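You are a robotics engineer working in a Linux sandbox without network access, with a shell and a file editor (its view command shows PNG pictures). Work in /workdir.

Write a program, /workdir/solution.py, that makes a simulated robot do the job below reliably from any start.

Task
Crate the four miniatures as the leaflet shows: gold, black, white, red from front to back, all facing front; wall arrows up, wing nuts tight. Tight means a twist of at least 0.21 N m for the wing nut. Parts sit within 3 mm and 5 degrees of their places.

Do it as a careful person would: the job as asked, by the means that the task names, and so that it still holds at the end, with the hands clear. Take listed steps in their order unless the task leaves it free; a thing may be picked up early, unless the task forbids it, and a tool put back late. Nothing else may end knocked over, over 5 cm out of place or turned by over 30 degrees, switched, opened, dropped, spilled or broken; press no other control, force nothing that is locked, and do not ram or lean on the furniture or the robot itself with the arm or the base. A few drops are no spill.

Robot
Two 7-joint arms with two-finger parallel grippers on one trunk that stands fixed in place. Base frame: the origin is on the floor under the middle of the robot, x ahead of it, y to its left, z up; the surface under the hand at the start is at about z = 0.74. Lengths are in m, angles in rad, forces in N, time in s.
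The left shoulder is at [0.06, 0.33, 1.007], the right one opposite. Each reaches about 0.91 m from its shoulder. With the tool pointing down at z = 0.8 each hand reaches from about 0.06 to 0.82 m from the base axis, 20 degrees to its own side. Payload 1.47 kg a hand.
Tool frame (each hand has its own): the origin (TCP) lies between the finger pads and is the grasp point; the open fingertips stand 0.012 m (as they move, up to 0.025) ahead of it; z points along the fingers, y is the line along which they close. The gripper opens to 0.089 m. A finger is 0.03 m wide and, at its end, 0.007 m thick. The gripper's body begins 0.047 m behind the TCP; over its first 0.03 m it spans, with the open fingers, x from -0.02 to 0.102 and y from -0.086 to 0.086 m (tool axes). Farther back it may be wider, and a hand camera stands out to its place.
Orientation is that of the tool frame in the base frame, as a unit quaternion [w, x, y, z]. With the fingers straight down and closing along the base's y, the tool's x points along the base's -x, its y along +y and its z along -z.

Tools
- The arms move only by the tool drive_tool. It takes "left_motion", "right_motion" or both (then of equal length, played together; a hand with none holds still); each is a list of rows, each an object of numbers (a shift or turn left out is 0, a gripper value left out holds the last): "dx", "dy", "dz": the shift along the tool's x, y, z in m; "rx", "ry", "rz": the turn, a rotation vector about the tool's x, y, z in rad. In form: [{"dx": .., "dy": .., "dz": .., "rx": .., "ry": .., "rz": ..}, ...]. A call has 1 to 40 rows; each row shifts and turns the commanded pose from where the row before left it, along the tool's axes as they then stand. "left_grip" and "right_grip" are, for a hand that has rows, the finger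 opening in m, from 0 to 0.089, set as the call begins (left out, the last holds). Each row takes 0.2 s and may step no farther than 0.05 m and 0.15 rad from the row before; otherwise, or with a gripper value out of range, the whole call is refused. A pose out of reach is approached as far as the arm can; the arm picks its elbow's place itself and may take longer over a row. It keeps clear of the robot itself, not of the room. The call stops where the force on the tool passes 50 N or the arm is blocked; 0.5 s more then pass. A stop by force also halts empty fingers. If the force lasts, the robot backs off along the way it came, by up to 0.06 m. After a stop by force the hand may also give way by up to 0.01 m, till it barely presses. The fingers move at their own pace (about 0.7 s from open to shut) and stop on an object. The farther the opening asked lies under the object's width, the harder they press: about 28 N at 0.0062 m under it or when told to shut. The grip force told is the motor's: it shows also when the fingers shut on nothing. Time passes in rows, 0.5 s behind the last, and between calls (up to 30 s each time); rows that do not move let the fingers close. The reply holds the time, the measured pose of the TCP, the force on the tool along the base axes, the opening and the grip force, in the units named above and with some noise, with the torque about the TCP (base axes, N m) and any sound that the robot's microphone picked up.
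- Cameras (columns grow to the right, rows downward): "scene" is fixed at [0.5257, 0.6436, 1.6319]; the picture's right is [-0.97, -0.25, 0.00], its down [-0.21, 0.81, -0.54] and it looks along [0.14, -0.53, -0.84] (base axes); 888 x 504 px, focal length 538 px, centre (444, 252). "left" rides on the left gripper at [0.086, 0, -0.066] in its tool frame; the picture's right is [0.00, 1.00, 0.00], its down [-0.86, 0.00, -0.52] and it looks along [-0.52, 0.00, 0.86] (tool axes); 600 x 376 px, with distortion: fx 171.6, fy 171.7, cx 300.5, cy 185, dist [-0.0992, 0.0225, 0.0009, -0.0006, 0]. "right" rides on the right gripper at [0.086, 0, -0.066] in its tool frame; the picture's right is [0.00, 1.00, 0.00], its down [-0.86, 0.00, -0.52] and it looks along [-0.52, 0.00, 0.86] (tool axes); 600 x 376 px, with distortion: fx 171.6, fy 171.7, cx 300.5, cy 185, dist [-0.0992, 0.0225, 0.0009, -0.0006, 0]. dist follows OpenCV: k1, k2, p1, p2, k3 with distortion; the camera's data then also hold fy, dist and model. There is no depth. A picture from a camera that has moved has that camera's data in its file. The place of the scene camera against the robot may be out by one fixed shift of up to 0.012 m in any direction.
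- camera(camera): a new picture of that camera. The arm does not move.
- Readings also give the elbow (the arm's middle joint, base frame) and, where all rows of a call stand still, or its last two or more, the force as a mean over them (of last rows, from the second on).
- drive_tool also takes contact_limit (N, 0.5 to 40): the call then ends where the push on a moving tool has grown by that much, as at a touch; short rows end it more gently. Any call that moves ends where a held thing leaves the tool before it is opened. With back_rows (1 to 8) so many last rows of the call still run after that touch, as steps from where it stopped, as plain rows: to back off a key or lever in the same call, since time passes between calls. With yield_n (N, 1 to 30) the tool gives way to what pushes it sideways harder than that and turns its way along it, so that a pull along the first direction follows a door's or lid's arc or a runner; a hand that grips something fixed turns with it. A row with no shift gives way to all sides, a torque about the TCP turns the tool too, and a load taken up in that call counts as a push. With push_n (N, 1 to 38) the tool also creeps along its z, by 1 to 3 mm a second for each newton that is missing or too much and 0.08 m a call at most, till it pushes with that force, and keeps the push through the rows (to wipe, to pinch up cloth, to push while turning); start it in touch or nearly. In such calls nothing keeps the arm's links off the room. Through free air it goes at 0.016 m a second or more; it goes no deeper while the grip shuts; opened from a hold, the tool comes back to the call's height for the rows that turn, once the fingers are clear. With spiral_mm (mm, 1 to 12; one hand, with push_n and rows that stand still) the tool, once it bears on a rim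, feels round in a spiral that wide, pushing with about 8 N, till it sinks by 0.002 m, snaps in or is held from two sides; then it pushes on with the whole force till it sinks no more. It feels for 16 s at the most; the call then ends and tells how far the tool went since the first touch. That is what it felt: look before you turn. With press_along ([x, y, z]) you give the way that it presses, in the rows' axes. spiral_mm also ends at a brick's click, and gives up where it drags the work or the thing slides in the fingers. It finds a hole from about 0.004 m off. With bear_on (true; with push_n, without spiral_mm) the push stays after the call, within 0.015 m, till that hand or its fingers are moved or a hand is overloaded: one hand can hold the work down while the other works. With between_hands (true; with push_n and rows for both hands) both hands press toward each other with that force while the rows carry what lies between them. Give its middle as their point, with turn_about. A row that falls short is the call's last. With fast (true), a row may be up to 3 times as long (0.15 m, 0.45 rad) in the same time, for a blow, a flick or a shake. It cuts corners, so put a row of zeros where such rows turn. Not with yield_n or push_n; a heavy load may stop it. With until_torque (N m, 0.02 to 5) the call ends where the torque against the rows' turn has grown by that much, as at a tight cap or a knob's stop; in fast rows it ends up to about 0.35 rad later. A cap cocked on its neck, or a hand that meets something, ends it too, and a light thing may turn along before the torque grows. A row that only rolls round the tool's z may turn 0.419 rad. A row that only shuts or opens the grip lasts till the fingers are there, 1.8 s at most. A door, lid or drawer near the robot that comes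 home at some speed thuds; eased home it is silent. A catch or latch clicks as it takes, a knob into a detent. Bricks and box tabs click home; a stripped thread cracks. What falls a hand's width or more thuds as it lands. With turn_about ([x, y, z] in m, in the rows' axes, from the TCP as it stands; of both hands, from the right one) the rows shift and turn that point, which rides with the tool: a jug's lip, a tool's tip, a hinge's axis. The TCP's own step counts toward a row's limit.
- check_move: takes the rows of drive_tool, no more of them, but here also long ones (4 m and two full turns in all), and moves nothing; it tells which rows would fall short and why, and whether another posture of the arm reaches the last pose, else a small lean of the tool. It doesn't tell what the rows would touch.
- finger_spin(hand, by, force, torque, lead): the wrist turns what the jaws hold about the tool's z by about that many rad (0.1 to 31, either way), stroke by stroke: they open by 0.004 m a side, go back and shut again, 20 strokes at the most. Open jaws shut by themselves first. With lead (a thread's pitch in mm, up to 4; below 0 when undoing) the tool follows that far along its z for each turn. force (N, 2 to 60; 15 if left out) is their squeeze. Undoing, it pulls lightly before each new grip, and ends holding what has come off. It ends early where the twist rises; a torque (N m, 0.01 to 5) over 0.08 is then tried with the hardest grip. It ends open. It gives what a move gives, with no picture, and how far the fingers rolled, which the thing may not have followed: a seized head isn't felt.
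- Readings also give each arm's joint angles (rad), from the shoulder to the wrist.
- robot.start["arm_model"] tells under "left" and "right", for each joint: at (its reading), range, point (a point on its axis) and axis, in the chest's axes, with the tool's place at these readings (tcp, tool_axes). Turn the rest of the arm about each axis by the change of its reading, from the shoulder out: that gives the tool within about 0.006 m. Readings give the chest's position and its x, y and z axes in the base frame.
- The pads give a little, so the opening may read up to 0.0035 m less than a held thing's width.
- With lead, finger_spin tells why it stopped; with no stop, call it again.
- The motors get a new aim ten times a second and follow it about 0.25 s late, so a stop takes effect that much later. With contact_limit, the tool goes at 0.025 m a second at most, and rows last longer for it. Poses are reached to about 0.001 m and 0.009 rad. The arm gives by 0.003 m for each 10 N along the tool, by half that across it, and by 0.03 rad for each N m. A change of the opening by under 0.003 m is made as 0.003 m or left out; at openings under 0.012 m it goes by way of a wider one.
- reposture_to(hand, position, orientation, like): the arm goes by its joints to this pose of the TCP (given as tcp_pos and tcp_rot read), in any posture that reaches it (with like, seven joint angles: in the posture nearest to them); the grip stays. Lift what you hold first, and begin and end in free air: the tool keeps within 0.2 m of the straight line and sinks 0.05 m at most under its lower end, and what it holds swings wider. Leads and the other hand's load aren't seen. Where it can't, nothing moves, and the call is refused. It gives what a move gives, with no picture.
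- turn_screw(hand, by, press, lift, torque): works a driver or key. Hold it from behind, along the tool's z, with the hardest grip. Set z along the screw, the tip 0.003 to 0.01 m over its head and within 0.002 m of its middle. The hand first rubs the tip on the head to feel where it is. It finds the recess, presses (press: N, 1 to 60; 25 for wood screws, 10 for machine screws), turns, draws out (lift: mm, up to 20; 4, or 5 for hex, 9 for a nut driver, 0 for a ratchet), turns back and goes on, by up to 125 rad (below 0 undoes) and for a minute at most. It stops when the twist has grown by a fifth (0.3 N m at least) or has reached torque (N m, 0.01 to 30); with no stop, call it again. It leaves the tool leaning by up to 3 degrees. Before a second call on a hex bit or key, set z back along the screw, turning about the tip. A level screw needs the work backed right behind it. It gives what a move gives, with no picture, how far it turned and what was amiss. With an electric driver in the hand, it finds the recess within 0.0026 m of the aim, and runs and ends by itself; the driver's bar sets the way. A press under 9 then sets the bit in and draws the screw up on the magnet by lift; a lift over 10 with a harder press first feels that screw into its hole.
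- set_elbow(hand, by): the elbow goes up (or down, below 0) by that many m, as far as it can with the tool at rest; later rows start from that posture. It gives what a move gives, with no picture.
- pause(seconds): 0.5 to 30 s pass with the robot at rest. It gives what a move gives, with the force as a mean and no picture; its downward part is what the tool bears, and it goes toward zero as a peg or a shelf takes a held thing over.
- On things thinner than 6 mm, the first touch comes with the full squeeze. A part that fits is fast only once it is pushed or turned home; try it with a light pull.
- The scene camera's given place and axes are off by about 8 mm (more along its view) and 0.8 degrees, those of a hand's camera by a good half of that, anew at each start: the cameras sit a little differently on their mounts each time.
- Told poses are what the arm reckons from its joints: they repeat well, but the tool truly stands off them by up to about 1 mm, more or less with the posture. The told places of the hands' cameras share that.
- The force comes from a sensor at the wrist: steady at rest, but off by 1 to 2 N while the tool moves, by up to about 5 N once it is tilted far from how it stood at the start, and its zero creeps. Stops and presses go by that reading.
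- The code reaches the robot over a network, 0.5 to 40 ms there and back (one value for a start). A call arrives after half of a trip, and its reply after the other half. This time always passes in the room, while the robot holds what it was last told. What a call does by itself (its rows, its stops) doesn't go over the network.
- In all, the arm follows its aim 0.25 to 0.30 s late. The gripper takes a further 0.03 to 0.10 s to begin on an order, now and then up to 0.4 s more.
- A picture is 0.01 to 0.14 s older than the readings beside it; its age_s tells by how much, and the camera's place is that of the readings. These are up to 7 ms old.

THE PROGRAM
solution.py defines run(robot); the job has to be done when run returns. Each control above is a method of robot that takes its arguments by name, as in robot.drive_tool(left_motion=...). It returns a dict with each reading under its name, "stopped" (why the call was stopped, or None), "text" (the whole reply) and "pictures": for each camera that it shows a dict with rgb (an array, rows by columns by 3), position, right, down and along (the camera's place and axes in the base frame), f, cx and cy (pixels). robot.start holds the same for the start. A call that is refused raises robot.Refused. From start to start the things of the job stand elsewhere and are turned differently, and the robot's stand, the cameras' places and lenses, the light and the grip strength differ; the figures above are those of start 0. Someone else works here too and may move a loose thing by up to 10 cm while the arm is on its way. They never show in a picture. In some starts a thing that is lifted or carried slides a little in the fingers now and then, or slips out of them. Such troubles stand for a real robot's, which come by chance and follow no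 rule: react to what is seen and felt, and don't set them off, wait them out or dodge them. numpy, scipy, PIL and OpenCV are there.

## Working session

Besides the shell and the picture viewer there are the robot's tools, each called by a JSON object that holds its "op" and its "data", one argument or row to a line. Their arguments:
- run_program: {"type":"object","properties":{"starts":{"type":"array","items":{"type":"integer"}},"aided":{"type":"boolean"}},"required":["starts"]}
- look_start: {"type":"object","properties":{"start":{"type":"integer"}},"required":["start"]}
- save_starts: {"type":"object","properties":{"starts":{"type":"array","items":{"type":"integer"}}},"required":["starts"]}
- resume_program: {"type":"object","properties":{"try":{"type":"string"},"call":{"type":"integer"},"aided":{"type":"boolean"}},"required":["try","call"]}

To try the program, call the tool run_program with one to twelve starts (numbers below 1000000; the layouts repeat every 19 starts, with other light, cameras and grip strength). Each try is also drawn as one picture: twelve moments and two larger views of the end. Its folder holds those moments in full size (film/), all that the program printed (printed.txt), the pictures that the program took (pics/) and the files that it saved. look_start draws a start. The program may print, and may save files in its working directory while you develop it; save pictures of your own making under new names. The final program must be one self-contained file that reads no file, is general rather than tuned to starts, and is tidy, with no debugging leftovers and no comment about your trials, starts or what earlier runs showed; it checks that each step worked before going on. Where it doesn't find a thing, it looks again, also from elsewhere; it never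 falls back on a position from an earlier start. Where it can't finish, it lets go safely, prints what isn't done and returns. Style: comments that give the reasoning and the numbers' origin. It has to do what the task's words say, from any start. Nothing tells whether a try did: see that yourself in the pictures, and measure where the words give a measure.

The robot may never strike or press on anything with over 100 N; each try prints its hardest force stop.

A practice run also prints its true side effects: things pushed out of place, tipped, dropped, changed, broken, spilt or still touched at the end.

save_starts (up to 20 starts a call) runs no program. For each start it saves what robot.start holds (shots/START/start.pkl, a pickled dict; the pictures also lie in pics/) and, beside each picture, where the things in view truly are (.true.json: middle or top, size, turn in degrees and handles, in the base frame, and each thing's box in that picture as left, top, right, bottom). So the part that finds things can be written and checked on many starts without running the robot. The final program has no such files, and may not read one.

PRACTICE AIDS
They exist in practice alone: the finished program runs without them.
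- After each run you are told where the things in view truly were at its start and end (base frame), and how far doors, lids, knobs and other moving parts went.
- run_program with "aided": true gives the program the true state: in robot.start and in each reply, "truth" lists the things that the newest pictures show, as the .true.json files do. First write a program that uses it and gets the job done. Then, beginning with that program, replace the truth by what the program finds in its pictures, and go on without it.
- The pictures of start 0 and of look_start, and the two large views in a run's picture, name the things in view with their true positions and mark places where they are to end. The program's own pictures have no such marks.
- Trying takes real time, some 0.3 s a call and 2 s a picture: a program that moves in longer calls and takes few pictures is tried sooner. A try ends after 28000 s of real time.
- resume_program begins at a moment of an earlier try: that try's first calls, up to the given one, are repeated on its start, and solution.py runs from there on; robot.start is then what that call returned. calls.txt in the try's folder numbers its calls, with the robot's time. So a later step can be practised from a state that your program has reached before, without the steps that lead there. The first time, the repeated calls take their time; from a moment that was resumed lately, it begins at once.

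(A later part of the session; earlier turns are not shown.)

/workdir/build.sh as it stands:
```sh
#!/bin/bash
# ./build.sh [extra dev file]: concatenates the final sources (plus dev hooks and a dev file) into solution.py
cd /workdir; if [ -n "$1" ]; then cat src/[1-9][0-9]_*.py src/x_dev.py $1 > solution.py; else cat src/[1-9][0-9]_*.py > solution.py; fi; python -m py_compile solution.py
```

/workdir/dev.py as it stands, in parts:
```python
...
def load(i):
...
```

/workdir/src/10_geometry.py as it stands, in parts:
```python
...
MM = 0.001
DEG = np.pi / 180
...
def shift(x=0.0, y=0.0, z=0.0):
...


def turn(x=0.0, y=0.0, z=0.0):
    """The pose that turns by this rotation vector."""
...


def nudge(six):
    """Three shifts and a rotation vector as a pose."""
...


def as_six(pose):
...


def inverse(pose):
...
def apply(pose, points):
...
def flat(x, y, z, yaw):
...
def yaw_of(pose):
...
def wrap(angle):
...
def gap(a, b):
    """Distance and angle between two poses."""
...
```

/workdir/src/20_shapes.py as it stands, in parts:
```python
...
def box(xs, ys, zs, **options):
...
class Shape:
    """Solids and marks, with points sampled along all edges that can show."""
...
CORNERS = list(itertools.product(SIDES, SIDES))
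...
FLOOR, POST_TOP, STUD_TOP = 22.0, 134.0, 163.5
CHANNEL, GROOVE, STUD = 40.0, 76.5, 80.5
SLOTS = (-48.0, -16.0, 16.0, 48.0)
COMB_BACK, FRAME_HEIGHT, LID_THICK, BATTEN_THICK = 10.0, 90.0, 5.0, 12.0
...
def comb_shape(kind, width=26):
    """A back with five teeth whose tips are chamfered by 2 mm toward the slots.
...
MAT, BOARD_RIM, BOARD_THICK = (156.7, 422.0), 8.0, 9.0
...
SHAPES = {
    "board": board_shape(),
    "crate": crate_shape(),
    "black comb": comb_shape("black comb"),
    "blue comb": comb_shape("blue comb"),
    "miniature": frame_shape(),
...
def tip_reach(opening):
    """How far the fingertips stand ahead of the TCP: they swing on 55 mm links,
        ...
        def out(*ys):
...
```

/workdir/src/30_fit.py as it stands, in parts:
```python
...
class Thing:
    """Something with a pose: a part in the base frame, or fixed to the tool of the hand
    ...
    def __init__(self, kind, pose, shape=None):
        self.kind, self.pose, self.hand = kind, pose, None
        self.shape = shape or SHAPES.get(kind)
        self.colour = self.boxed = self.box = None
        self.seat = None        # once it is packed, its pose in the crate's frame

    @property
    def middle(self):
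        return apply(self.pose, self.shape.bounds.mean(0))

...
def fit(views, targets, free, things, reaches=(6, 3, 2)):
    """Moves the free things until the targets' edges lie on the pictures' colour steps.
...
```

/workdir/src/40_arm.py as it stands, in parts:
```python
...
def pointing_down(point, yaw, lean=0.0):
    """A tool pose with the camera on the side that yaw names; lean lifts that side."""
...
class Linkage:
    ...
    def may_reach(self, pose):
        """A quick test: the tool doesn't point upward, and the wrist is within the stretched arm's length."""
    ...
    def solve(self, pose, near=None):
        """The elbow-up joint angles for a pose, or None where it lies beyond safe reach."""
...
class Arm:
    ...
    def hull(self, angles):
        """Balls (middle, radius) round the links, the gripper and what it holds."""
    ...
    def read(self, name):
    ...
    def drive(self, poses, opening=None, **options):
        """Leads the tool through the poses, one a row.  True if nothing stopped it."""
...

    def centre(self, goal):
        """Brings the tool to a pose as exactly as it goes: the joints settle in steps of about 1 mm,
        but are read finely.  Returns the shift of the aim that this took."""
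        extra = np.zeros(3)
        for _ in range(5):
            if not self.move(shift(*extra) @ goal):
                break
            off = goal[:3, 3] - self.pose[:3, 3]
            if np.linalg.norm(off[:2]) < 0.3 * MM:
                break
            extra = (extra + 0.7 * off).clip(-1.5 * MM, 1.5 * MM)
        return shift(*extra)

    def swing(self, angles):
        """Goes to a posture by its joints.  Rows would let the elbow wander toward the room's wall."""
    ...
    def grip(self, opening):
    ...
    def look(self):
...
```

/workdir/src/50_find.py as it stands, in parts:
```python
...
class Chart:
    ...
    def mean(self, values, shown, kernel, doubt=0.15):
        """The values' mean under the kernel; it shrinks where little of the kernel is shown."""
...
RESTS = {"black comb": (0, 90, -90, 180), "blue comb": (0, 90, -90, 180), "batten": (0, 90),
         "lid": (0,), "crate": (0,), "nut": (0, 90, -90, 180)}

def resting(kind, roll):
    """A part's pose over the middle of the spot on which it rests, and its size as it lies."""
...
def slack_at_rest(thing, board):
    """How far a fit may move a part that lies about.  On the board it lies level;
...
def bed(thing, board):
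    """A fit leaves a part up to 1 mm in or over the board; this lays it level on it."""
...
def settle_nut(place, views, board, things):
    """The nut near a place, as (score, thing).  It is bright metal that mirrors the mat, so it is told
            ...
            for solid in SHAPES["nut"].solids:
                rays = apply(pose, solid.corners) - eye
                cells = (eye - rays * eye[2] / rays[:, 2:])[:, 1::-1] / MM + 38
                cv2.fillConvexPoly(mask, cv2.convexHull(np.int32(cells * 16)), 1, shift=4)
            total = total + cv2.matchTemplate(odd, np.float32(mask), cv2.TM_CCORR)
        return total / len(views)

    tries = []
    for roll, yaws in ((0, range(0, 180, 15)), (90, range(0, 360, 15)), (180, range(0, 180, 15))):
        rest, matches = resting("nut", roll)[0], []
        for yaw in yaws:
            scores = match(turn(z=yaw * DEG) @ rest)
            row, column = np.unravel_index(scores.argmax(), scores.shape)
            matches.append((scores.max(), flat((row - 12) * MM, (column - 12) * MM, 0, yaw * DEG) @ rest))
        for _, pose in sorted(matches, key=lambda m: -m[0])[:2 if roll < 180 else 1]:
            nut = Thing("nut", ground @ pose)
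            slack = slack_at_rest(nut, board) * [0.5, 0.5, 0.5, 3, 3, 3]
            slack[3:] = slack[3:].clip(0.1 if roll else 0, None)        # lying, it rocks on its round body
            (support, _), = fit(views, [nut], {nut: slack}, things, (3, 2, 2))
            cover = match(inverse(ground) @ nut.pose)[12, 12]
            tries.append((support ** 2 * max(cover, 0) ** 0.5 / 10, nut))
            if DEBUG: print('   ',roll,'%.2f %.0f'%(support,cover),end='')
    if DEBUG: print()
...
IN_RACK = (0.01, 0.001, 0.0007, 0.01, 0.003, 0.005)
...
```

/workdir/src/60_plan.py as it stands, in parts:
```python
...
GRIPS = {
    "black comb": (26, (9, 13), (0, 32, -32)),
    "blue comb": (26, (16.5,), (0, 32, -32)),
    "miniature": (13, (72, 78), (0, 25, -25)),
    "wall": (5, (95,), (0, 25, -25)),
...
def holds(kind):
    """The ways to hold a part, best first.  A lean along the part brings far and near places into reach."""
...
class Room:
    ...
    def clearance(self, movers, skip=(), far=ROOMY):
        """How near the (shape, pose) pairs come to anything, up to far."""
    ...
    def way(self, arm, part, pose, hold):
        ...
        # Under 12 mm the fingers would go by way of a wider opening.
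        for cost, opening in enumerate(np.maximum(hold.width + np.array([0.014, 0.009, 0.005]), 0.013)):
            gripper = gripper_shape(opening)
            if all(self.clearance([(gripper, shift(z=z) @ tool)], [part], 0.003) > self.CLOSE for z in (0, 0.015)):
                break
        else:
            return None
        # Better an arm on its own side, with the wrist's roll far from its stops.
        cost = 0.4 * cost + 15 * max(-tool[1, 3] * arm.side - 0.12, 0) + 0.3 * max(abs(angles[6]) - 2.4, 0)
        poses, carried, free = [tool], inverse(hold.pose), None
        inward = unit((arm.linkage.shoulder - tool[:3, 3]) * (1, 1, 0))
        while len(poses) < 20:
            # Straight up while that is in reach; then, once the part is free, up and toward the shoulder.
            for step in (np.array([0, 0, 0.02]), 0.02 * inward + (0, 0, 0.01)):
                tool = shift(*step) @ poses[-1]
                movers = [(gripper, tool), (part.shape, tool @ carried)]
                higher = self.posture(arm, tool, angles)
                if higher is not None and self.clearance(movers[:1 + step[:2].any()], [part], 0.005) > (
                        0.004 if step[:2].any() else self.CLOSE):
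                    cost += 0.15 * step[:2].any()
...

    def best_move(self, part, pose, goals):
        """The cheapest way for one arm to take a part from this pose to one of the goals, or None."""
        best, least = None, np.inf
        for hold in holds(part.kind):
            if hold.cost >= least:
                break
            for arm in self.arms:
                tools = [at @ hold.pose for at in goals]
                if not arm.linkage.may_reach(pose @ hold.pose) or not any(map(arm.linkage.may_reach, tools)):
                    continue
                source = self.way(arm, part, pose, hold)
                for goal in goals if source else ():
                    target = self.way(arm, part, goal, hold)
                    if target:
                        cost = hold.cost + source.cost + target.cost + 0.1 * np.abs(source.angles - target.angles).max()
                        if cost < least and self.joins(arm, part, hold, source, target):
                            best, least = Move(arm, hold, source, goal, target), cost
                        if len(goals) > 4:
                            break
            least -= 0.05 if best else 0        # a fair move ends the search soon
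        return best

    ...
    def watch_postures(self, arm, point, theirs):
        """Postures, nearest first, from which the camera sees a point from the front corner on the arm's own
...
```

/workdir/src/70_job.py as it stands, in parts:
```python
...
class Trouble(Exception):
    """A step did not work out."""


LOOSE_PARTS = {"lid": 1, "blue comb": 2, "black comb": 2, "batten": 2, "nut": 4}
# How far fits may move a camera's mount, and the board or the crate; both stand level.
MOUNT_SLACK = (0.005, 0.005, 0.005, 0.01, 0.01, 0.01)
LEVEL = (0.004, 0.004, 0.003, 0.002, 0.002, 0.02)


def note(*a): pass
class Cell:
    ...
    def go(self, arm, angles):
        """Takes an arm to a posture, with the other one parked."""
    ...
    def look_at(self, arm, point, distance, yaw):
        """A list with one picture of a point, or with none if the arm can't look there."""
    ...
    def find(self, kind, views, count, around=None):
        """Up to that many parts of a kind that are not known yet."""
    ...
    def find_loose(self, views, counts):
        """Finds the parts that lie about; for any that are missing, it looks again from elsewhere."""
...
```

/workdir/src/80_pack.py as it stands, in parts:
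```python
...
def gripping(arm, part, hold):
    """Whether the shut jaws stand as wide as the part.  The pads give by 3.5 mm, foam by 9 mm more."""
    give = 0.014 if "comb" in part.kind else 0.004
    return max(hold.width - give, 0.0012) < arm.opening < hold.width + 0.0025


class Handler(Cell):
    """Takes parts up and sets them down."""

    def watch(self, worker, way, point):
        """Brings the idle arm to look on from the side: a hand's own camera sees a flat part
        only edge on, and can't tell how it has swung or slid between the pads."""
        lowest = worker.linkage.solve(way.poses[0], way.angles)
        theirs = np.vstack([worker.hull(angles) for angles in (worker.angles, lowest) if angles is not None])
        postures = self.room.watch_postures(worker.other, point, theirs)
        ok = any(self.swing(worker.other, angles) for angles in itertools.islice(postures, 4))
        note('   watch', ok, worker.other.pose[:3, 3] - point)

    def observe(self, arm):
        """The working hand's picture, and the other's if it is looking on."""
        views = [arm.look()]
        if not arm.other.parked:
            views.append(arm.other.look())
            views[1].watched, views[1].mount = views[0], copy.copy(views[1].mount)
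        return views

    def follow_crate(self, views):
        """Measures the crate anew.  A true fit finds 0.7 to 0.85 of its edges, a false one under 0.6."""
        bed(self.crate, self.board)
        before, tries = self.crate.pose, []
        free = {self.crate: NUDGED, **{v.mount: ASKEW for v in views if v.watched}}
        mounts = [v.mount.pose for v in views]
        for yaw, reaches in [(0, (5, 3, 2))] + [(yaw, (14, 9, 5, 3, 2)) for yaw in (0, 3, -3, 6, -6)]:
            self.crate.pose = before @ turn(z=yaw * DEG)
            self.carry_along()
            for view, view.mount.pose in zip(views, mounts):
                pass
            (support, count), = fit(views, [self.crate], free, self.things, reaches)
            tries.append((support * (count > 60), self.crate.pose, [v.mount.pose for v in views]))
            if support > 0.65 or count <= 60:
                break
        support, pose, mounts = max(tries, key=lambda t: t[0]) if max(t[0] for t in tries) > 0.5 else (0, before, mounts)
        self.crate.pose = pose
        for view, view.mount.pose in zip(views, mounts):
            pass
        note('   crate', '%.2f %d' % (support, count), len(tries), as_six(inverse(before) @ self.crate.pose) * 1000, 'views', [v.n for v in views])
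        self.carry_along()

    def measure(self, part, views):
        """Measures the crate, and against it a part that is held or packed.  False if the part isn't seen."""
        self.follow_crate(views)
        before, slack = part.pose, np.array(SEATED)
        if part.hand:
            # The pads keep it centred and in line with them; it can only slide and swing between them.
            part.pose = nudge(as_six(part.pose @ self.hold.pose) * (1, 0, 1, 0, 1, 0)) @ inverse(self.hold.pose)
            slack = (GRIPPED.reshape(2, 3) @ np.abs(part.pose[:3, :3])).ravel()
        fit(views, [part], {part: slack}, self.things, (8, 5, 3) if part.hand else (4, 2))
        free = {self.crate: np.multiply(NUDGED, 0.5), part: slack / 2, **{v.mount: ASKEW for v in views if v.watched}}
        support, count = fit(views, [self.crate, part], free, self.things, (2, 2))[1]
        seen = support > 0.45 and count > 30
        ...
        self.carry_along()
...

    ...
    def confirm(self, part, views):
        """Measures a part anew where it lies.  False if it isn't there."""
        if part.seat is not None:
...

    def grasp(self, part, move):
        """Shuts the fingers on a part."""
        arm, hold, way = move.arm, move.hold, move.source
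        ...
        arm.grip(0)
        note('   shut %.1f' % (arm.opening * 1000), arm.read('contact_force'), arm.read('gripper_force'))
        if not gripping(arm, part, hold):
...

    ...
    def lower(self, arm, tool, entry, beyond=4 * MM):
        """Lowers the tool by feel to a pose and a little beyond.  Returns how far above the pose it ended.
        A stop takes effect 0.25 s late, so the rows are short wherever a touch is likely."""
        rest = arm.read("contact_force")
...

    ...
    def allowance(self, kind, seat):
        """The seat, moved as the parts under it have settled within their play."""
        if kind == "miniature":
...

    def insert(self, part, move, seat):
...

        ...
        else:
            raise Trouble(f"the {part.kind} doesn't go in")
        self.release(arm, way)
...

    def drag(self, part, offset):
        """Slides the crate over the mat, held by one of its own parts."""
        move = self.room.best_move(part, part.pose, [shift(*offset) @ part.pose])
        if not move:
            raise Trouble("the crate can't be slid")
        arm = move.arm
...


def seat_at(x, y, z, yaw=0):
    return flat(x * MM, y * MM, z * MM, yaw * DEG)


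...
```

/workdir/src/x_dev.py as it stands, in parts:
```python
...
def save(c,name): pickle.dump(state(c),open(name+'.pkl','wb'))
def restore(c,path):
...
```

View /workdir/v/a.png

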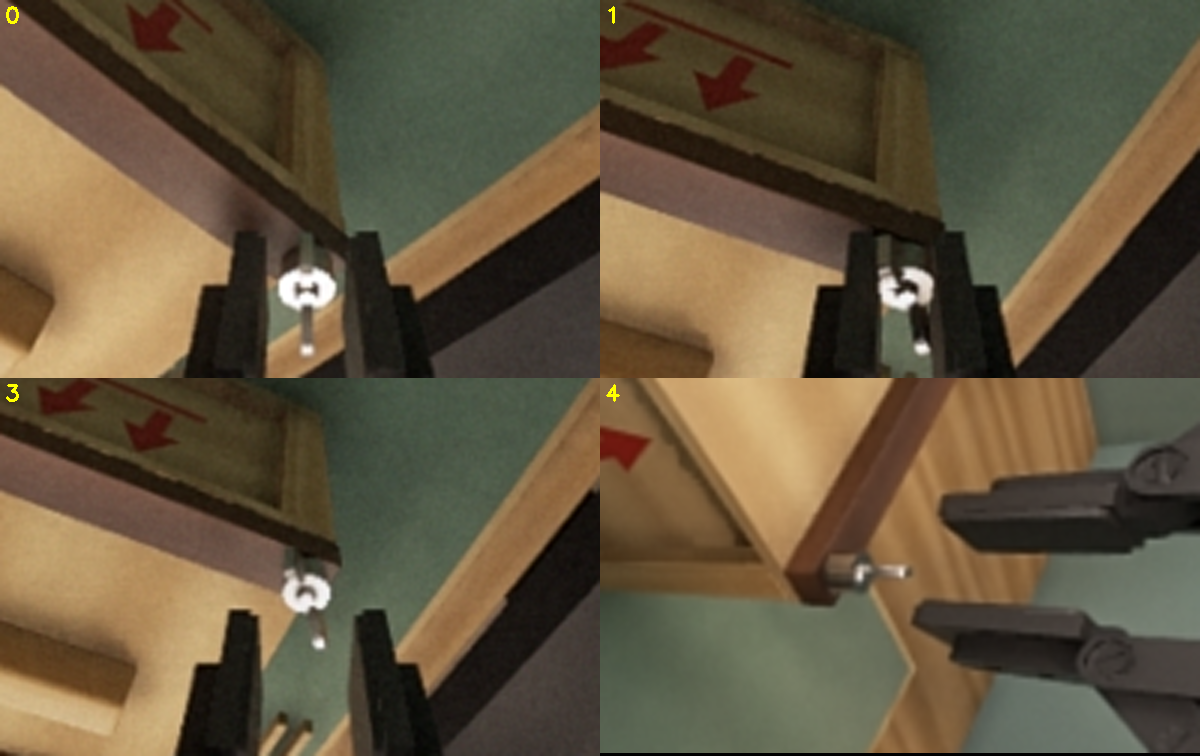

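```bash
cd /workdir
python - <<'EOF'
s=open('/workdir/src/80_pack.py').read()
i=s.index('def seat_at(')
open('/workdir/src/80_handle.py','w').write(s[:i].rstrip()+'\n')
open('/workdir/src/90_pack.py','w').write('\n\n'+s[i:])
EOF
rm src/80_pack.py; cat dev.py | head -40; cat t14.py | head -20; python - <<'EOF'
import pickle,numpy as np
s=pickle.load(open('/workdir/shots/3/start.pkl','rb'))
print([k for k in s])
for h in('left','right'):
    m=s['arm_model'][h]; print(h,np.round(m['range'],2).tolist(), np.round(np.array(m['axis'])[6],2), np.round(m['tool_axes'],2).tolist())
EOF
```

```text
import pickle,glob,os,sys,time,json
src=''.join(open(f).read() for f in sorted(glob.glob('/workdir/src/[1-9]*_*.py')))
exec(compile(src,'solution','exec'))
from util import sheet
np.set_printoptions(precision=2,suppress=True,linewidth=170)
def cam_pose(p):
    R=np.array([p['right'],p['down'],p['along']],float).T; u,_,vt=np.linalg.svd(R)
    T=np.eye(4); T[:3,:3]=u@vt; T[:3,3]=p['position']; return T
def tcp_pose(l,h):
    q=l[h+'_tcp_rot']; T=np.eye(4); T[:3,:3]=Rotation.from_quat([*q[1:],q[0]]).as_matrix(); T[:3,3]=l[h+'_tcp_pos']; return T
def bgr(a): return cv2.cvtColor(np.clip(a,0,255).astype(np.uint8),cv2.COLOR_RGB2BGR)
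def draw(view,targets,things,s=3,box=None,col=(0,255,255)):
    im=cv2.resize(bgr(view.rgb),None,fx=s,fy=s,interpolation=cv2.INTER_CUBIC)
    for t in targets:
        ch=view.edge_points(t,things); uv=(view.project(apply(view.to_camera(t),t.shape.points[ch]))+.5)*s-.5
        for u in uv: cv2.circle(im,(int(u[0]*16),int(u[1]*16)),int(9*max(1,s/3)),col,-1,cv2.LINE_AA,4)
    if box: im=im[int(box[1]*s):int(box[3]*s),int(box[0]*s):int(box[2]*s)]
    return im
def edge_report(views,thing,things,minn=25,reach=2):
    """per edge: 3D offset (mm) that best explains the residuals"""
    acc={}
    for v in views:
        t=v.gripper if thing is None else thing
        g=Edges(v,t,things,reach)
        if not len(g.points): continue
        e,w,sl,_=g.misfit(1.2); own=sl@v.to_camera(t)[:3,:3]
        for k in np.unique(t.shape.edge[g.chosen]):
            m=t.shape.edge[g.chosen]==k; a=acc.setdefault(k,[np.zeros((3,3)),np.zeros(3),0,0])
            a[0]+=own[m].T@(own[m]*w[m,None]); a[1]+=own[m].T@(e[m]*w[m]); a[2]+=m.sum(); a[3]+=w[m].sum()
    out=[]
    for k,(H,b,n,w) in sorted(acc.items()):
        if n<minn: continue
        H=H+np.eye(3)*1e6; d=-np.linalg.solve(H,b); P=t.shape.points[t.shape.edge==k]
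        out.append((P.mean(0)*1e3,t.shape.along[t.shape.edge==k][0],d*1e3,np.sqrt(np.diag(np.linalg.inv(H)))*1e3,n,w/n))
    return out
RUNS={int(d.split('start')[1])%19:d for d in sorted(glob.glob('/workdir/runs/009_*')+glob.glob('/workdir/runs/010_*')+glob.glob('/workdir/runs/011_*'))}
def mkview(e,mount):
    v=View(dict(rgb=e['rgb'],f=e['focal'][0],fy=e['focal'][1],cx=e['centre'][0]+.5,cy=e['centre'][1]+.5,dist=e['lens']),e['h'],mount,e['tool'],e['opening']); v.tag=e['tag']; return v
def load(i):
    M={h:Thing('mount',TOLD_MOUNT.copy()) for h in ('left','right')}
from dev import *
class R: pass
def mkarms(i):
    r=R(); r.start=pickle.load(open('shots/%d/start.pkl'%i,'rb')); return [Arm(r,h) for h in('left','right')]
if __name__=='__main__':
  for a in mkarms(0):
    L=a.linkage; print(a.hand,'park',a.park,'hand',L.hand,L.points,L.range.T)
    for lean in(0,30,60):
      for z in (.8,1.):
        for r in np.arange(.9,.5,-.005):
            T=pointing_down((.06+r,L.shoulder[1],z),0,lean*DEG); L.stretch=2
            if L.solve(T) is not None: print(lean,z,round(r,3),np.linalg.norm(T[:3,3]-L.hand*T[:3,2]-L.shoulder)); break
    break
  print([ (k,len(holds(k))) for k in GRIPS],len(gripper_shape(.03).skin),{k:len(s.skin) for k,s in SHAPES.items()})
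['stopped', 'text', 'time', 'left_tcp_pos', 'left_tcp_rot', 'left_contact_force', 'left_moment', 'left_grip_width', 'left_gripper_force', 'left_joint angles', 'left_elbow', 'right_tcp_pos', 'right_tcp_rot', 'right_contact_force', 'right_moment', 'right_grip_width', 'right_gripper_force', 'right_joint angles', 'right_elbow', 'chest position', 'chest axes', 'pictures', 'arm_model']
left [[-3.05, 3.05], [-2.02, 2.06], [-3.05, 3.05], [-0.05, 3.16], [-3.05, 3.05], [-1.66, 3.11], [-3.05, 3.05]] [-0. -0.  1.] [[-1.0, 0.0, -0.0], [0.0, 1.0, 0.0], [0.0, 0.0, -1.0]]
right [[-3.05, 3.05], [-2.02, 2.06], [-3.05, 3.05], [-0.05, 3.16], [-3.05, 3.05], [-1.66, 3.11], [-3.05, 3.05]] [ 0. -0. -1.] [[-1.0, -0.0, -0.0], [-0.0, 1.0, -0.0], [0.0, -0.0, -1.0]]
```

```bash
cd /workdir && python - <<'EOF'
import re
def sub(path,a,b,n=1):
    s=open(path).read(); assert s.count(a)>=1,(path,a); open(path,'w').write(s.replace(a,b) if n==0 else s.replace(a,b,n))
sub('src/30_fit.py','''        self.colour = self.boxed = self.box = None
        self.seat = None        # once it is packed, its pose in the crate's frame
''','''        self.colour = self.boxed = self.box = None
        self.move = None        # the last move that was begun with it
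        self.seat = None        # once it is packed, its pose in the crate's frame
        self.vague = kind == "nut"      # it needs a closer look before it is grasped
        self.turns = 0.0        # how far a nut has been screwed on
''')
sub('src/40_arm.py','''    def centre(self, goal):''','''    def roll(self, angle, step=0.4, **options):
        """Turns the tool about its own z, clockwise as seen from the wrist."""
        count = int(abs(angle) / step) + 1
        poses = [self.aim @ turn(z=angle * (k + 1) / count) for k in range(count)]
        return self.drive(poses + [poses[-1]] * 2, **options)

    def centre(self, goal):''')
sub('src/50_find.py','"nut": (0, 90, -90, 180)}','"nut": (0, 90)}')
sub('src/50_find.py','((0, range(0, 180, 15)), (90, range(0, 360, 15)), (180, range(0, 180, 15)))','((0, range(0, 180, 15)), (90, range(0, 360, 15)))')
sub('src/50_find.py','[:2 if roll < 180 else 1]','[:2]')
sub('src/60_plan.py','''        cost = 0.4 * cost + 15 * max(-tool[1, 3] * arm.side - 0.12, 0) + 0.3 * max(abs(angles[6]) - 2.4, 0)
''','''        cost = 0.4 * cost + 15 * max(-tool[1, 3] * arm.side - 0.12, 0) + 0.3 * max(abs(angles[6]) - 2.4, 0)
        if part.kind == "nut" and tool[2, 3] > 0.85:        # on its stud, it will be turned clockwise
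            cost += max(-arm.linkage.wrist_up * angles[6], 0)
''')
sub('src/60_plan.py','''    def best_move(self, part, pose, goals):
        """The cheapest way for one arm to take a part from this pose to one of the goals, or None."""
        best, least = None, np.inf
        for hold in holds(part.kind):
            if hold.cost >= least:''','''    def best_move(self, part, pose, goals, dearest=np.inf):
        """The cheapest way for one arm to take a part from this pose to one of the goals, or None."""
        best, least = None, np.inf
        for hold in holds(part.kind):
            if hold.cost >= least or hold.cost > dearest:''')
s=open('src/70_job.py').read()
s+='''
    def nearer_arm(self, point):
        return self.left if point[1] > 0.05 else self.right

    def look_closer(self, nut):
        """From 0.15 m a pixel is 1 mm, which a nut needs."""
        arm = self.nearer_arm(nut.middle)
        views = [view for yaw in (0, 70, -70) for view in self.look_at(arm, nut.middle, 0.15, yaw)]
        others = [t for t in self.things if t not in (nut, self.board) and t.hand is None]
        score, found = settle_nut(shift(*nut.middle), views, self.board, others) if views else (1, nut)
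        note('   closer %.2f' % score, nut.middle * 1000, '->', found.middle * 1000, 'x', found.pose[:3, 0], 'z', found.pose[:3, 2], [v.n for v in views])
        if score < 0.18:
            raise Missing(nut)
        nut.pose, nut.vague = found.pose, False

    def seek(self, part):
        """Looks for a part that has been moved or has fallen: round its last place, then all over the bench."""
        self.things.remove(part)
        place = np.r_[part.middle[:2], self.board.pose[2, 3]]
        views = [view for offset, yaw in (((0, 0, 0), 0), ((-0.04, -0.07, 0), 50), ((-0.04, 0.07, 0), -50))
                 for view in self.look_at(self.nearer_arm(place), place + offset, 0.26, yaw)]
        if part.kind in LOOSE_PARTS:
            self.things += self.find(part.kind, views, 1, place)
            self.find_loose(views, {part.kind: LOOSE_PARTS[part.kind]})
        note('SOUGHT', part.kind, part.middle * 1000, [t.middle * 1000 for t in self.parts(part.kind)], [v.n for v in views])
'''
s=s.replace('''    """A step did not work out."""
''','''    """A step did not work out."""


class Missing(Trouble):
    def __init__(self, part):
        super().__init__(f"the {part.kind} is not where it should be")
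        self.part = part
''')
open('src/70_job.py','w').write(s)
EOF
cat > src/80_handle.py <<'EOF'


# ------------------------------------------------------------------ handling parts

# How far over their seats (mm) two kinds of part are let go.  A wall slides home in its grooves;
# any lower, the opening finger would shove the miniatures.  A nut slips down to where its thread takes.
LET_GO = collections.defaultdict(float, wall=9.0, nut=6.0)
# How far over its seat each kind of part first meets what guides it, in mm.
ENTRY = {"black comb": 5, "miniature": 16, "blue comb": 14, "wall": POST_TOP - FLOOR,
         "lid": STUD_TOP - POST_TOP, "batten": STUD_TOP - POST_TOP - LID_THICK,
         "nut": STUD_TOP - POST_TOP - LID_THICK - BATTEN_THICK}
# How far a fit may move the crate between two looks, a part in its seat, one in the fingers,
# and the camera of the watching arm, which truly stands up to 1 mm off its readings.
NUDGED = (0.003, 0.003, 0.001, 0.002, 0.002, 0.02)
SEATED = (0.002, 0.002, 0.002, 0.02, 0.02, 0.02)
GRIPPED = np.array((0.003, 0.0002, 0.003, 0.003, 0.04, 0.003))      # in the tool's axes
ASKEW = (0.001, 0.001, 0.001, 0.004, 0.004, 0.004)
# Aims (mm) for a part that catches on the rim of its seat; the errors of sight stay under 1.5 mm.
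FEELS = [(0, 0), (0, 0)] + [(r * np.cos(a), r * np.sin(a)) for r in (0.8, 1.5) for a in np.arange(6) * 2.4 + r]


def gripping(arm, part):
    """Whether the shut jaws stand as wide as the part.  The pads give by 3.5 mm, foam by 9 mm more."""
    width, give = part.move.hold.width, 0.014 if "comb" in part.kind else 0.004
    return max(width - give, 0.0012) < arm.opening < width + 0.0025


def between_pads(pose, hold):
    """A part's pose on the tool as the pads allow it: centred and in line with them, but slid and swung at will."""
    return nudge(as_six(pose @ hold.pose) * (1, 0, 1, 0, 1, 0)) @ inverse(hold.pose)


class Handler(Cell):
    """Takes parts up and sets them down."""

    def watch(self, worker, way, point):
        """Brings the idle arm to look on from the side: a hand's own camera sees a flat part
        only edge on, and can't tell how it has swung or slid between the pads."""
        lowest = worker.linkage.solve(way.poses[0], way.angles)
        theirs = np.vstack([worker.hull(angles) for angles in (worker.angles, lowest) if angles is not None])
        for angles in itertools.islice(self.room.watch_postures(worker.other, point, theirs), 4):
            if self.swing(worker.other, angles):
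                break
        note('   watch', not worker.other.parked, worker.other.pose[:3, 3] - point)

    def observe(self, arm):
        """The working hand's picture, and the other's if it is looking on."""
        views = [arm.look()]
        if not arm.other.parked:
            views.append(arm.other.look())
            views[1].watched, views[1].mount = views[0], copy.copy(views[1].mount)
        return views

    def follow_crate(self, views):
        """Measures the crate anew.  A true fit finds 0.7 to 0.85 of its edges, a false one under 0.6."""
        bed(self.crate, self.board)
        free = {self.crate: NUDGED, **{v.mount: ASKEW for v in views if v.watched}}
        before = [thing.pose for thing in free]
        best, poses = 0.5, before
        for yaw, reaches in [(0, (5, 3, 2))] + [(yaw, (14, 9, 5, 3, 2)) for yaw in (0, 3, -3, 6, -6)]:
            self.arrange(free, [before[0] @ turn(z=yaw * DEG)] + before[1:])
            (support, count), = fit(views, [self.crate], free, self.things, reaches)
            if support > best and count > 60:
                best, poses = support, [thing.pose for thing in free]
            if best > 0.65 or count <= 60:
                break
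        self.arrange(free, poses)
        note('   crate', '%.2f %d' % (best, count), yaw, as_six(inverse(before[0]) @ self.crate.pose) * 1000, 'views', [v.n for v in views])

    def arrange(self, things=(), poses=()):
        """Gives things these poses; what is packed goes along with the crate."""
        for thing, pose in zip(things, poses):
            thing.pose = pose
        for part in self.things:
            if part.seat is not None:
                part.pose = self.crate.pose @ part.seat

    def measure(self, part, views):
        """Measures the crate, and against it a part that is held or packed.  False if the part isn't seen."""
        self.follow_crate(views)
        if part.kind == "nut":      # too small, and hidden by the pads; it is judged by feel
            return True
        before, slack = part.pose, np.array(SEATED)
        if part.hand:
            part.pose = between_pads(part.pose, part.move.hold)
            slack = (GRIPPED.reshape(2, 3) @ np.abs(part.pose[:3, :3])).ravel()
        fit(views, [part], {part: slack}, self.things, (8, 5, 3) if part.hand else (4, 2))
        free = {self.crate: np.multiply(NUDGED, 0.5), part: slack / 2, **{v.mount: ASKEW for v in views if v.watched}}
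        support, count = fit(views, [self.crate, part], free, self.things, (2, 2))[1]
        seen = support > 0.45 and count > 30
        part.pose = part.pose if seen else before
        part.seat = None if part.hand else inverse(self.crate.pose) @ part.pose
        note('   ', part.kind, '%.2f %d' % (support, count), as_six(part.pose @ part.move.hold.pose if part.hand else part.seat) * 1000)
        self.arrange()
        return seen

    def check_hold(self, arm):
        if not gripping(arm, arm.held):
            raise Trouble(f"the {arm.held.kind} has left the fingers")

    def confirm(self, part, views):
        """Measures a part anew where it lies.  False if it isn't there."""
        if part.seat is not None:
            self.measure(part, views)
            return True
        before = part.pose
        slack = IN_RACK if part.kind in ("miniature", "wall") else slack_at_rest(part, self.board)
        (support, count), = fit(views, [part], {part: slack}, self.things, (4, 3, 2) if part.kind == "nut" else (8, 5, 3, 2))
        note('   confirm', '%.2f %d' % (support, count), as_six(inverse(before) @ part.pose) * 1000, 'views', [v.n for v in views])
        if support < 0.35 or count < 20:
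            part.pose = before
        return support >= 0.35 or count < 20

    def grasp(self, part, move):
        """Shuts the fingers on a part."""
        arm, way, part.move = move.arm, move.source, move
        arm.grip(way.opening)
        self.go(arm, way.angles)
        # A last look from 60 mm up, in case someone has moved the part.
        arm.move(*way.poses[:2:-1])
        if self.confirm(part, [arm.look()]):
            tool = part.pose @ move.hold.pose
            arm.move(shift(z=0.04) @ tool)
            if arm.move(shift(z=6 * MM) @ tool, step=5 * MM, contact_limit=6):
                arm.move(tool, step=1.5 * MM, contact_limit=4)
            note('   down', as_six(inverse(tool) @ arm.pose) * 1000, arm.read('contact_force'), arm.reply['stopped'], 'q3 %.2f' % arm.angles[2])
            if arm.pose[2, 3] < tool[2, 3] + 3 * MM:
                arm.grip(0)
                note('   shut %.1f' % (arm.opening * 1000), arm.read('contact_force'), arm.read('gripper_force'))
                if gripping(arm, part):
                    return
                arm.grip(way.opening)
        arm.move(shift(z=way.poses[3][2, 3] - arm.aim[2, 3]) @ arm.aim, *way.poses[3:])
        raise Missing(part)

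    def pick(self, part, move):
        arm = move.arm
        self.grasp(part, move)
        part.pose = between_pads(inverse(arm.pose) @ part.pose, move.hold)
        arm.held, part.hand, part.seat = part, arm.hand, None
        if "comb" in part.kind and move.hold.width == 26 * MM:
            part.shape = comb_shape(part.kind, round(arm.opening / MM + 0.5))
        if arm.move(shift(z=0.025) @ arm.aim, step=6 * MM):
            arm.move(*move.source.poses[3:], step=0.015)
        self.check_hold(arm)

    def release(self, arm, opening):
        part = arm.held
        part.pose, part.shape, part.hand, arm.held = arm.pose @ part.pose, SHAPES[part.kind], None, None
        arm.grip(opening)
        note('   open', arm.read('contact_force'))
        arm.move(shift(z=0.02) @ arm.aim, step=5 * MM)

    def lower(self, arm, tool, entry, beyond=4 * MM):
        """Lowers the tool by feel to a pose and a little beyond.  Returns how far above the pose it ended.
        A stop takes effect 0.25 s late, so the rows are short wherever a touch is likely."""
        rest = arm.read("contact_force")
        legs = [(entry - 4 * MM, MM), (3 * MM, 4 * MM)] if entry > 0.01 else []
        legs, eased = legs + [(-beyond, MM)], 0
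        while legs and eased < 6:
            height, step = legs[0]
            if arm.move(shift(z=height) @ tool, step=step, contact_limit=4):
                legs.pop(0)
                continue
            aside = (arm.read("contact_force") - rest) * (1, 1, 0)
            note('   stop', (arm.pose[:3, 3] - tool[:3, 3]) * 1000, arm.read('contact_force') - rest)
            if np.linalg.norm(aside) < 1.5:
                break
            # It binds in its guides: give way to that, at the arm's 0.15 mm for each newton and a little more.
            tool, eased = shift(*0.25 * MM * aside) @ tool, eased + 1
        note('   lowered', (arm.pose[:3, 3] - tool[:3, 3]) * 1000, arm.read('contact_force') - rest, 'q3 %.2f' % arm.angles[2])
        return arm.pose[2, 3] - tool[2, 3]

    def set_down(self, arm, goal, way):
        """Sets the held part down on the board."""
        part = arm.held
        self.go(arm, way.angles)
        arm.move(*way.poses[:1:-1])
        self.check_hold(arm)
        tool = goal @ inverse(part.pose)
        if arm.move(shift(z=6 * MM) @ tool, step=4 * MM, contact_limit=4):
            self.lower(arm, tool, 0)
        self.release(arm, way.opening)
        part.vague = part.kind == "nut"
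        arm.move(*way.poses[2:])

    def allowance(self, kind, seat):
        """The seat, moved as the parts under it have settled within their play."""
        if kind == "miniature":
            (y0, x0), (y1, x1) = sorted(tuple(t.seat[1::-1, 3]) for t in self.parts("black comb", True))
            return shift((x0 + x1) / 2) @ seat @ turn(z=-(x1 - x0) / (y1 - y0))
        if kind == "blue comb":
            tops = [apply(t.seat, [(-seat[1, 3], 0, FRAME_HEIGHT * MM)])[0, 0] for t in self.parts("miniature", True)]
            return shift(np.mean(tops)) @ seat
        return seat

    def insert(self, part, move, seat):
        """Brings the held part into a seat (crate's frame), down to where it is let go."""
        arm, way, entry = move.arm, move.target, (ENTRY[part.kind] - LET_GO[part.kind]) * MM
        self.go(arm, way.angles)
        self.check_hold(arm)
        if part.kind != "nut":
            self.watch(arm, way, apply(move.goal, (0, 0, entry)))
        self.measure(part, self.observe(arm))
        for feel in FEELS:
            def aim():
                place = shift(*np.array(feel) * MM, LET_GO[part.kind] * MM) @ self.allowance(part.kind, seat)
                return self.crate.pose @ place @ inverse(part.pose)

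            above = [pose for pose in way.poses[::-1] if arm.aim[2, 3] > pose[2, 3] > aim()[2, 3] + entry + 0.03]
            arm.move(*above, shift(z=entry + 8 * MM) @ aim(), step=0.015)
            self.check_hold(arm)
            self.measure(part, self.observe(arm))
            tool = arm.centre(shift(z=entry + 3 * MM) @ aim()) @ aim()
            if self.lower(arm, tool, entry, 0 if part.kind == "wall" else 4 * MM) < min(3 * MM, 0.6 * entry):
                note('   feel', feel)
                return
            arm.move(shift(z=tool[2, 3] + entry + 6 * MM - arm.aim[2, 3]) @ arm.aim, step=8 * MM)
        arm.move(*[pose for pose in way.poses if pose[2, 3] > arm.aim[2, 3]])
        raise Trouble(f"the {part.kind} doesn't go in")

    def leave(self, part, move):
        """Lets go of a part in its seat and measures how it sits."""
        arm, way = move.arm, move.target
        self.release(arm, way.opening)
        arm.move(*way.poses[2:])
        part.seat = inverse(self.crate.pose) @ shift(z=-LET_GO[part.kind] * MM) @ part.pose
        self.measure(part, self.observe(arm))

    def drag(self, part, offset):
        """Slides the crate over the mat, held by one of its own parts."""
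        move = self.room.best_move(part, part.pose, [shift(*offset) @ part.pose])
        if not move:
            raise Trouble("the crate can't be slid")
        arm = move.arm
        self.grasp(part, move)
        start = arm.pose
        arm.move(shift(*offset) @ arm.aim, step=4 * MM, contact_limit=15)
        note('   dragged', offset, arm.pose[:3, 3] - start[:3, 3], arm.read('contact_force'), arm.read('moment'), arm.opening, arm.reply['stopped'])
        self.arrange([self.crate], [shift(*(arm.pose - start)[:2, 3]) @ self.crate.pose])
        arm.grip(move.target.opening)
        arm.move(shift(z=0.05) @ arm.aim, step=0.01)
        arm.move(*move.target.poses[3:])
        self.follow_crate([arm.look()])


# ------------------------------------------------------------------ screwing a nut down

# Open by 19 mm, the fingers make a fork that clears the nut's body by 3 mm a side and meets the wings
# after 0.55 rad.  The fingertips go in at 4 mm over the batten, and back over the wings at 27 mm.
FORK, PLAY, FORK_LOW, FORK_HIGH = 0.019, 0.55, 4.0, 27.0
# A stroke runs this far to each side of the middle of the wrist's range, which leaves 1.1 rad for tightening.
STROKE = (np.pi + PLAY) / 2
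# Torques in N m: a nut runs at 0.03; the task asks 0.21, and the reading is good to about 0.03.
SNUG, TIGHT = 0.1, 0.3


class Fastener(Handler):
    def spanner(self, arm, nut, height, roll):
        """The upright tool over a nut's stud; at roll 0 the wrist is in the middle of its range."""
        stud = apply(self.crate.pose, nut.seat[:3, 3])
        x, y, _ = stud - arm.linkage.shoulder
        return pointing_down(stud + (0, 0, height * MM + tip_reach(FORK)), np.arctan2(y, x) - roll)

    def roll_of(self, arm, nut, pose):
        return wrap(yaw_of(self.spanner(arm, nut, 0, 0)) - yaw_of(pose))

    def start_thread(self, arm, nut, seat):
        """A third of a turn under a light push (1 mm of the arm's give is 3 N) makes the thread take."""
        nut.seat, held = seat, nut.pose
        arm.move(shift(z=-MM) @ arm.aim)
        arm.roll(min(2.1, 2.8 - self.roll_of(arm, nut, arm.aim)), 0.2, until_torque=2 * SNUG)
        note('   started', arm.pose[:3, 3] * 1000, arm.read('contact_force'), arm.read('moment'), arm.opening, arm.reply['stopped'])
        self.release(arm, FORK)
        self.mark_wings(nut, arm.aim)

    def mark_wings(self, nut, pose):
        nut.seat = flat(*nut.seat[:3, 3], yaw_of(inverse(self.crate.pose) @ pose))
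        self.arrange()

    def engage(self, arm, nut):
        """Winds the wrist back over the wings and lowers the fork round them.  Returns the roll."""
        for error in (0, 0.5, -0.5, 1.0, -1.0, 1.5):
            roll = (self.roll_of(arm, nut, nut.pose) + error + 2.4) % np.pi - 2.4
            now, high = self.roll_of(arm, nut, arm.aim), self.spanner(arm, nut, FORK_HIGH, roll)
            arm.move(self.spanner(arm, nut, FORK_HIGH, now))
            # With each roll the elbow drifts; a swing sets it upright again.
            angles = arm.linkage.solve(high) if abs(arm.angles[2]) > 0.25 else None
            if angles is None or not arm.swing(angles):
                arm.roll(roll - now)
            if error:
                self.follow_crate([arm.look()])
            if arm.move(self.spanner(arm, nut, FORK_LOW, roll), step=5 * MM, contact_limit=4):
                return roll
            note('   fork blocked', arm.pose[:3, 3] * 1000 - nut.pose[:3, 3] * 1000, arm.read('contact_force'), arm.reply['stopped'])
        raise Trouble("the fingers don't go round the nut")

    def screw_down(self, arm, nut):
        """Half a turn a stroke till the nut is snug, which takes six turns; then it is tightened."""
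        while nut.turns < 10:
            roll = self.engage(arm, nut)
            idle = arm.read("moment")[2]
            ran = arm.roll(STROKE - roll, until_torque=SNUG)
            end = self.roll_of(arm, nut, arm.aim)
            nut.turns += max(end - PLAY - roll, 0.1) / (2 * np.pi)
            self.mark_wings(nut, arm.aim @ turn(z=-PLAY))
            note('   stroke %.2f' % nut.turns, 'roll %.2f %.2f' % (roll, end), arm.pose[:3, 3] * 1000, arm.read('contact_force'), arm.read('moment'), arm.opening, 'q3 %.2f' % arm.angles[2], ran)
            if not ran and self.tighten(arm, nut, idle):
                return
        raise Trouble("the nut doesn't take on its thread")

    def tighten(self, arm, nut, idle):
        """Open jaws would be prised apart, so they shut on the nut's body, and the wings come to bear on the pads.
        The torque is read at rest after each small step; it rises by 5 N m a rad at the most."""
        arm.roll(-0.3)
        arm.grip(0)
        torque, steps = 0.0, 0
        while torque < TIGHT and self.roll_of(arm, nut, arm.aim) < 2.85 and steps < 30:
            arm.roll(np.clip((TIGHT + 0.04 - torque) / 5, 0.015, 0.06))
            torque, steps = arm.read("moment")[2] - idle, steps + 1
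            note('   torque %.2f' % torque, 'roll %.3f' % self.roll_of(arm, nut, arm.pose), arm.read('contact_force'), arm.opening)
        # Across the shut pads the wings stand 0.3 rad behind.
        self.mark_wings(nut, arm.aim @ turn(z=-0.3))
        arm.roll(-0.1)
        arm.grip(FORK)
        arm.roll(-0.2)
        return torque >= TIGHT
EOF
cat > src/90_pack.py <<'EOF'


# ------------------------------------------------------------------ the job

def seat_at(x, y, z, yaw=0):
    return flat(x * MM, y * MM, z * MM, yaw * DEG)


Step = collections.namedtuple("Step", "kind colour seat")
# The leaflet's steps; the front is the robot's side.  The nuts go on crosswise.
LEAFLET = ([Step("black comb", None, seat_at(0, CHANNEL * side, FLOOR)) for side in (1, -1)]
           + [Step("miniature", colour, seat_at(x, 0, FLOOR + COMB_BACK, -90))
              for colour, x in zip(("red", "white", "black", "gold"), SLOTS[::-1])]
           + [Step("blue comb", None, seat_at(0, CHANNEL * side, FLOOR + 2 * COMB_BACK + FRAME_HEIGHT - 24))
              for side in (1, -1)]
           + [Step("wall", None, seat_at(GROOVE * x, GROOVE * y, FLOOR, 90 * x))
              for x, y in ((-1, 0), (1, 0), (0, -1), (0, 1))]
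           + [Step("lid", None, seat_at(0, 0, POST_TOP))]
           + [Step("batten", None, seat_at(0, STUD * side, POST_TOP + LID_THICK)) for side in (1, -1)]
           + [Step("nut", None, seat_at(STUD * x, STUD * y, POST_TOP + LID_THICK + BATTEN_THICK))
              for x, y in ((-1, -1), (1, 1), (-1, 1), (1, -1))])


class Packer(Fastener):
    def variants(self, step):
        """The poses that count as a step's seat."""
        return [step.seat @ turn(z=yaw * DEG) for yaw in range(0, 360, {"miniature": 360, "nut": 90}.get(step.kind, 180))]

    def plan(self, part, pose, step):
        """The move that takes a part from a pose to a step's seat, or None.  A nut needs an upright hand."""
        goals = [shift(z=LET_GO[step.kind] * MM) @ self.crate.pose @ seat for seat in self.variants(step)]
        return self.room.best_move(part, pose, goals, 0.1 if step.kind == "nut" else np.inf)

    def misplaced(self, part, seat):
        """How far a part's middle is from that of a seat (crate's frame), and the angle between them."""
        middle = shift(*part.shape.bounds.mean(0))
        return gap(self.crate.pose @ seat @ middle, part.pose @ middle)

    def free_spots(self, part, zone):
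        """Upright poses on the mat, well clear of all else and of a zone; first those that both arms reach easily."""
        others = [t for t in self.things if t not in (part, self.board) and t.hand is None] + [zone]
        racks = Thing("racks", self.board.pose, Shape([box((-140, 140), (140, 400), (0, 20), drawn=False)]))
        spots = [self.board.pose @ flat(x * MM, y * MM, 0, yaw * DEG)
                 for x in range(-140, 141, 20) for y in range(-400, 141, 20) for yaw in (0, 90)[:1 + (part.kind != "nut")]]
        spots.sort(key=lambda spot: np.hypot(spot[0, 3] - 0.44, 0.5 * (spot[1, 3] + 0.15)))
        room = 0.04 if part.kind == "nut" else 0.024
        for spot in spots:
            skin = apply(spot, part.shape.skin)
            if (np.abs(apply(inverse(self.board.pose), skin)[:, :2]) / MM < MAT).all() and all(
                    t.shape.clearance(apply(inverse(t.pose), skin), 0.05).min() > (0.001 if t is zone else room)
                    for t in others + [racks]):
                yield spot

    def surroundings(self, pull=0.0):
        """The zone round the crate, as it stands and drawn nearer, into which the gripper can't reach down:
        its body is 52 mm wide to each side."""
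        reach = 88 + 52
        return Thing("zone", self.crate.pose, Shape([box((-reach - pull / MM, reach), (-reach, reach), (-20, 60), drawn=False)]))

    def set_aside(self, parts, zone, step=None):
        """Stands one of the parts upright on a free spot from which it can go to its seat.  If none can be
        stood up from where it lies, one is first laid down elsewhere with its top toward the robot."""
        for upright, part in itertools.product((True, False), parts):
            spots = (spot for spot in itertools.islice(self.free_spots(part, zone), 60)
                     if step is None or self.plan(part, spot, step))
            if upright:
                ways = [turn(z=yaw * DEG) for yaw in range(0, 360, 45 if part.kind == "nut" else 180)]
            else:
                ways = [turn(z=yaw * DEG) @ resting(part.kind, 90 * np.sign(part.pose[2, 1]))[0]
                        for yaw in np.array((-90, -45, -135, 180, 0)) * np.sign(part.pose[2, 1])]
            move = self.room.best_move(part, part.pose, [spot @ way for spot in itertools.islice(spots, 4) for way in ways])
            if move:
                note('ASIDE', part.kind, upright, move.arm.hand, 'cost %.1f' % move.hold.cost, 'from', part.middle * 1000, 'to', move.goal[:3, 3] * 1000)
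                self.pick(part, move)
                self.set_down(move.arm, move.goal, move.target)
                return
        raise Trouble(f"no {parts[0].kind} can be taken from where it lies")

    def make_room(self):
        """How much nearer the crate has to come for an upright hand to reach all studs.
        Clears away what is in its path, and what its walls would put out of the gripper's reach."""
        def reached(pull):
            # 60 mm over the stud and 15 mm farther out leave room for the approach.
            studs = apply(shift(0.015 - pull) @ self.crate.pose, [(STUD * x * MM, STUD * y * MM, 0.24) for x, y in CORNERS])
            return all(any(arm.linkage.may_reach(pointing_down(stud, 0)) for arm in self.arms) for stud in studs)

        pull = next(filter(reached, np.arange(0, 0.12, 0.01)), 0.12)
        zone = self.surroundings(pull)
        note('PULL', pull)
        for part in self.parts("batten") + self.parts("nut"):
            if zone.shape.clearance(apply(inverse(zone.pose) @ part.pose, part.shape.skin)).min() < -0.012:
                if part.vague:
                    self.look_closer(part)
                self.set_aside([part], zone)
        return pull

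    def choose(self, step):
        """A part for a step, and the move that takes it there."""
        for _ in range(4):
            parts = [part for part in self.parts(step.kind) if part.colour == step.colour]
            if not parts:
                raise Trouble(f"no {step.kind} is left to be found")
            for part in parts:
                if part.vague:
                    self.look_closer(part)
            for part in parts:
                move = self.plan(part, part.pose, step)
                if move:
                    return part, move
            self.set_aside(parts, self.surroundings(), step)
        raise Trouble(f"no {step.kind} can be brought to its place")

    def install(self, step):
        part, move = self.choose(step)
        note('MOVE', step.kind, step.colour, move.arm.hand, 'cost %.1f' % move.hold.cost, 'lean %d' % np.degrees(np.arccos(-move.hold.pose[2, 2])), 'open %.3f %.3f' % (move.source.opening, move.target.opening), len(move.source.poses), len(move.target.poses), 'from', part.middle * 1000)
        seat = inverse(self.crate.pose) @ shift(z=-LET_GO[step.kind] * MM) @ move.goal
        self.pick(part, move)
        self.insert(part, move, seat)
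        if step.kind == "nut":
            self.start_thread(move.arm, part, seat)
            self.screw_down(move.arm, part)
            move.arm.move(shift(z=0.04) @ move.arm.aim)
            move.arm.swing(move.target.angles)
            note('   TIGHT after %.2f turns' % part.turns)
            return
        self.leave(part, move)
        distance, angle = self.misplaced(part, seat)
        note('   PLACED', part.kind, 'off %.1f mm %.1f deg' % (distance * 1000, angle / DEG), part.middle * 1000)
EOF
cat > src/x13.py <<'EOF'
def run(robot):
    c=Packer(robot); _CELL[0]=c
    try:
        restore(c,'/workdir/runs/020_start3/end.pkl'); arm=c.right
        nut=arm.held; nut.hand=arm.held=None; nut.seat=LEAFLET[-4].seat; nut.vague=False; c.arrange()
        arm.move(shift(z=.04)@arm.aim)
        for k,step in enumerate(LEAFLET[-3:]):
            c.install(step); save(c,'nut%d'%k)
        for a in c.arms: c.go(a,a.park)
    except Exception: note(traceback.format_exc())
    save(c,'end')
EOF
sed -i 's/        nut.seat, held = seat, nut.pose/        nut.seat = seat/' src/80_handle.py
./build.sh src/x13.py; tail -1 runs/020_start3/calls.txt; sed -n 1,12p src/x_dev.py | head -3; ls src
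```

```text
684 1075.1 s camera

# ---- dev only
import pickle,time,os,traceback
10_geometry.py
20_shapes.py
30_fit.py
40_arm.py
50_find.py
60_plan.py
70_job.py
80_handle.py
90_pack.py
x1.py
x10.py
x11.py
x12.py
x12b.py
x13.py
x2.py
x3.py
x4.py
x5.py
x6.py
x7.py
x8.py
x9.py
x_base.py
x_dev.py
```

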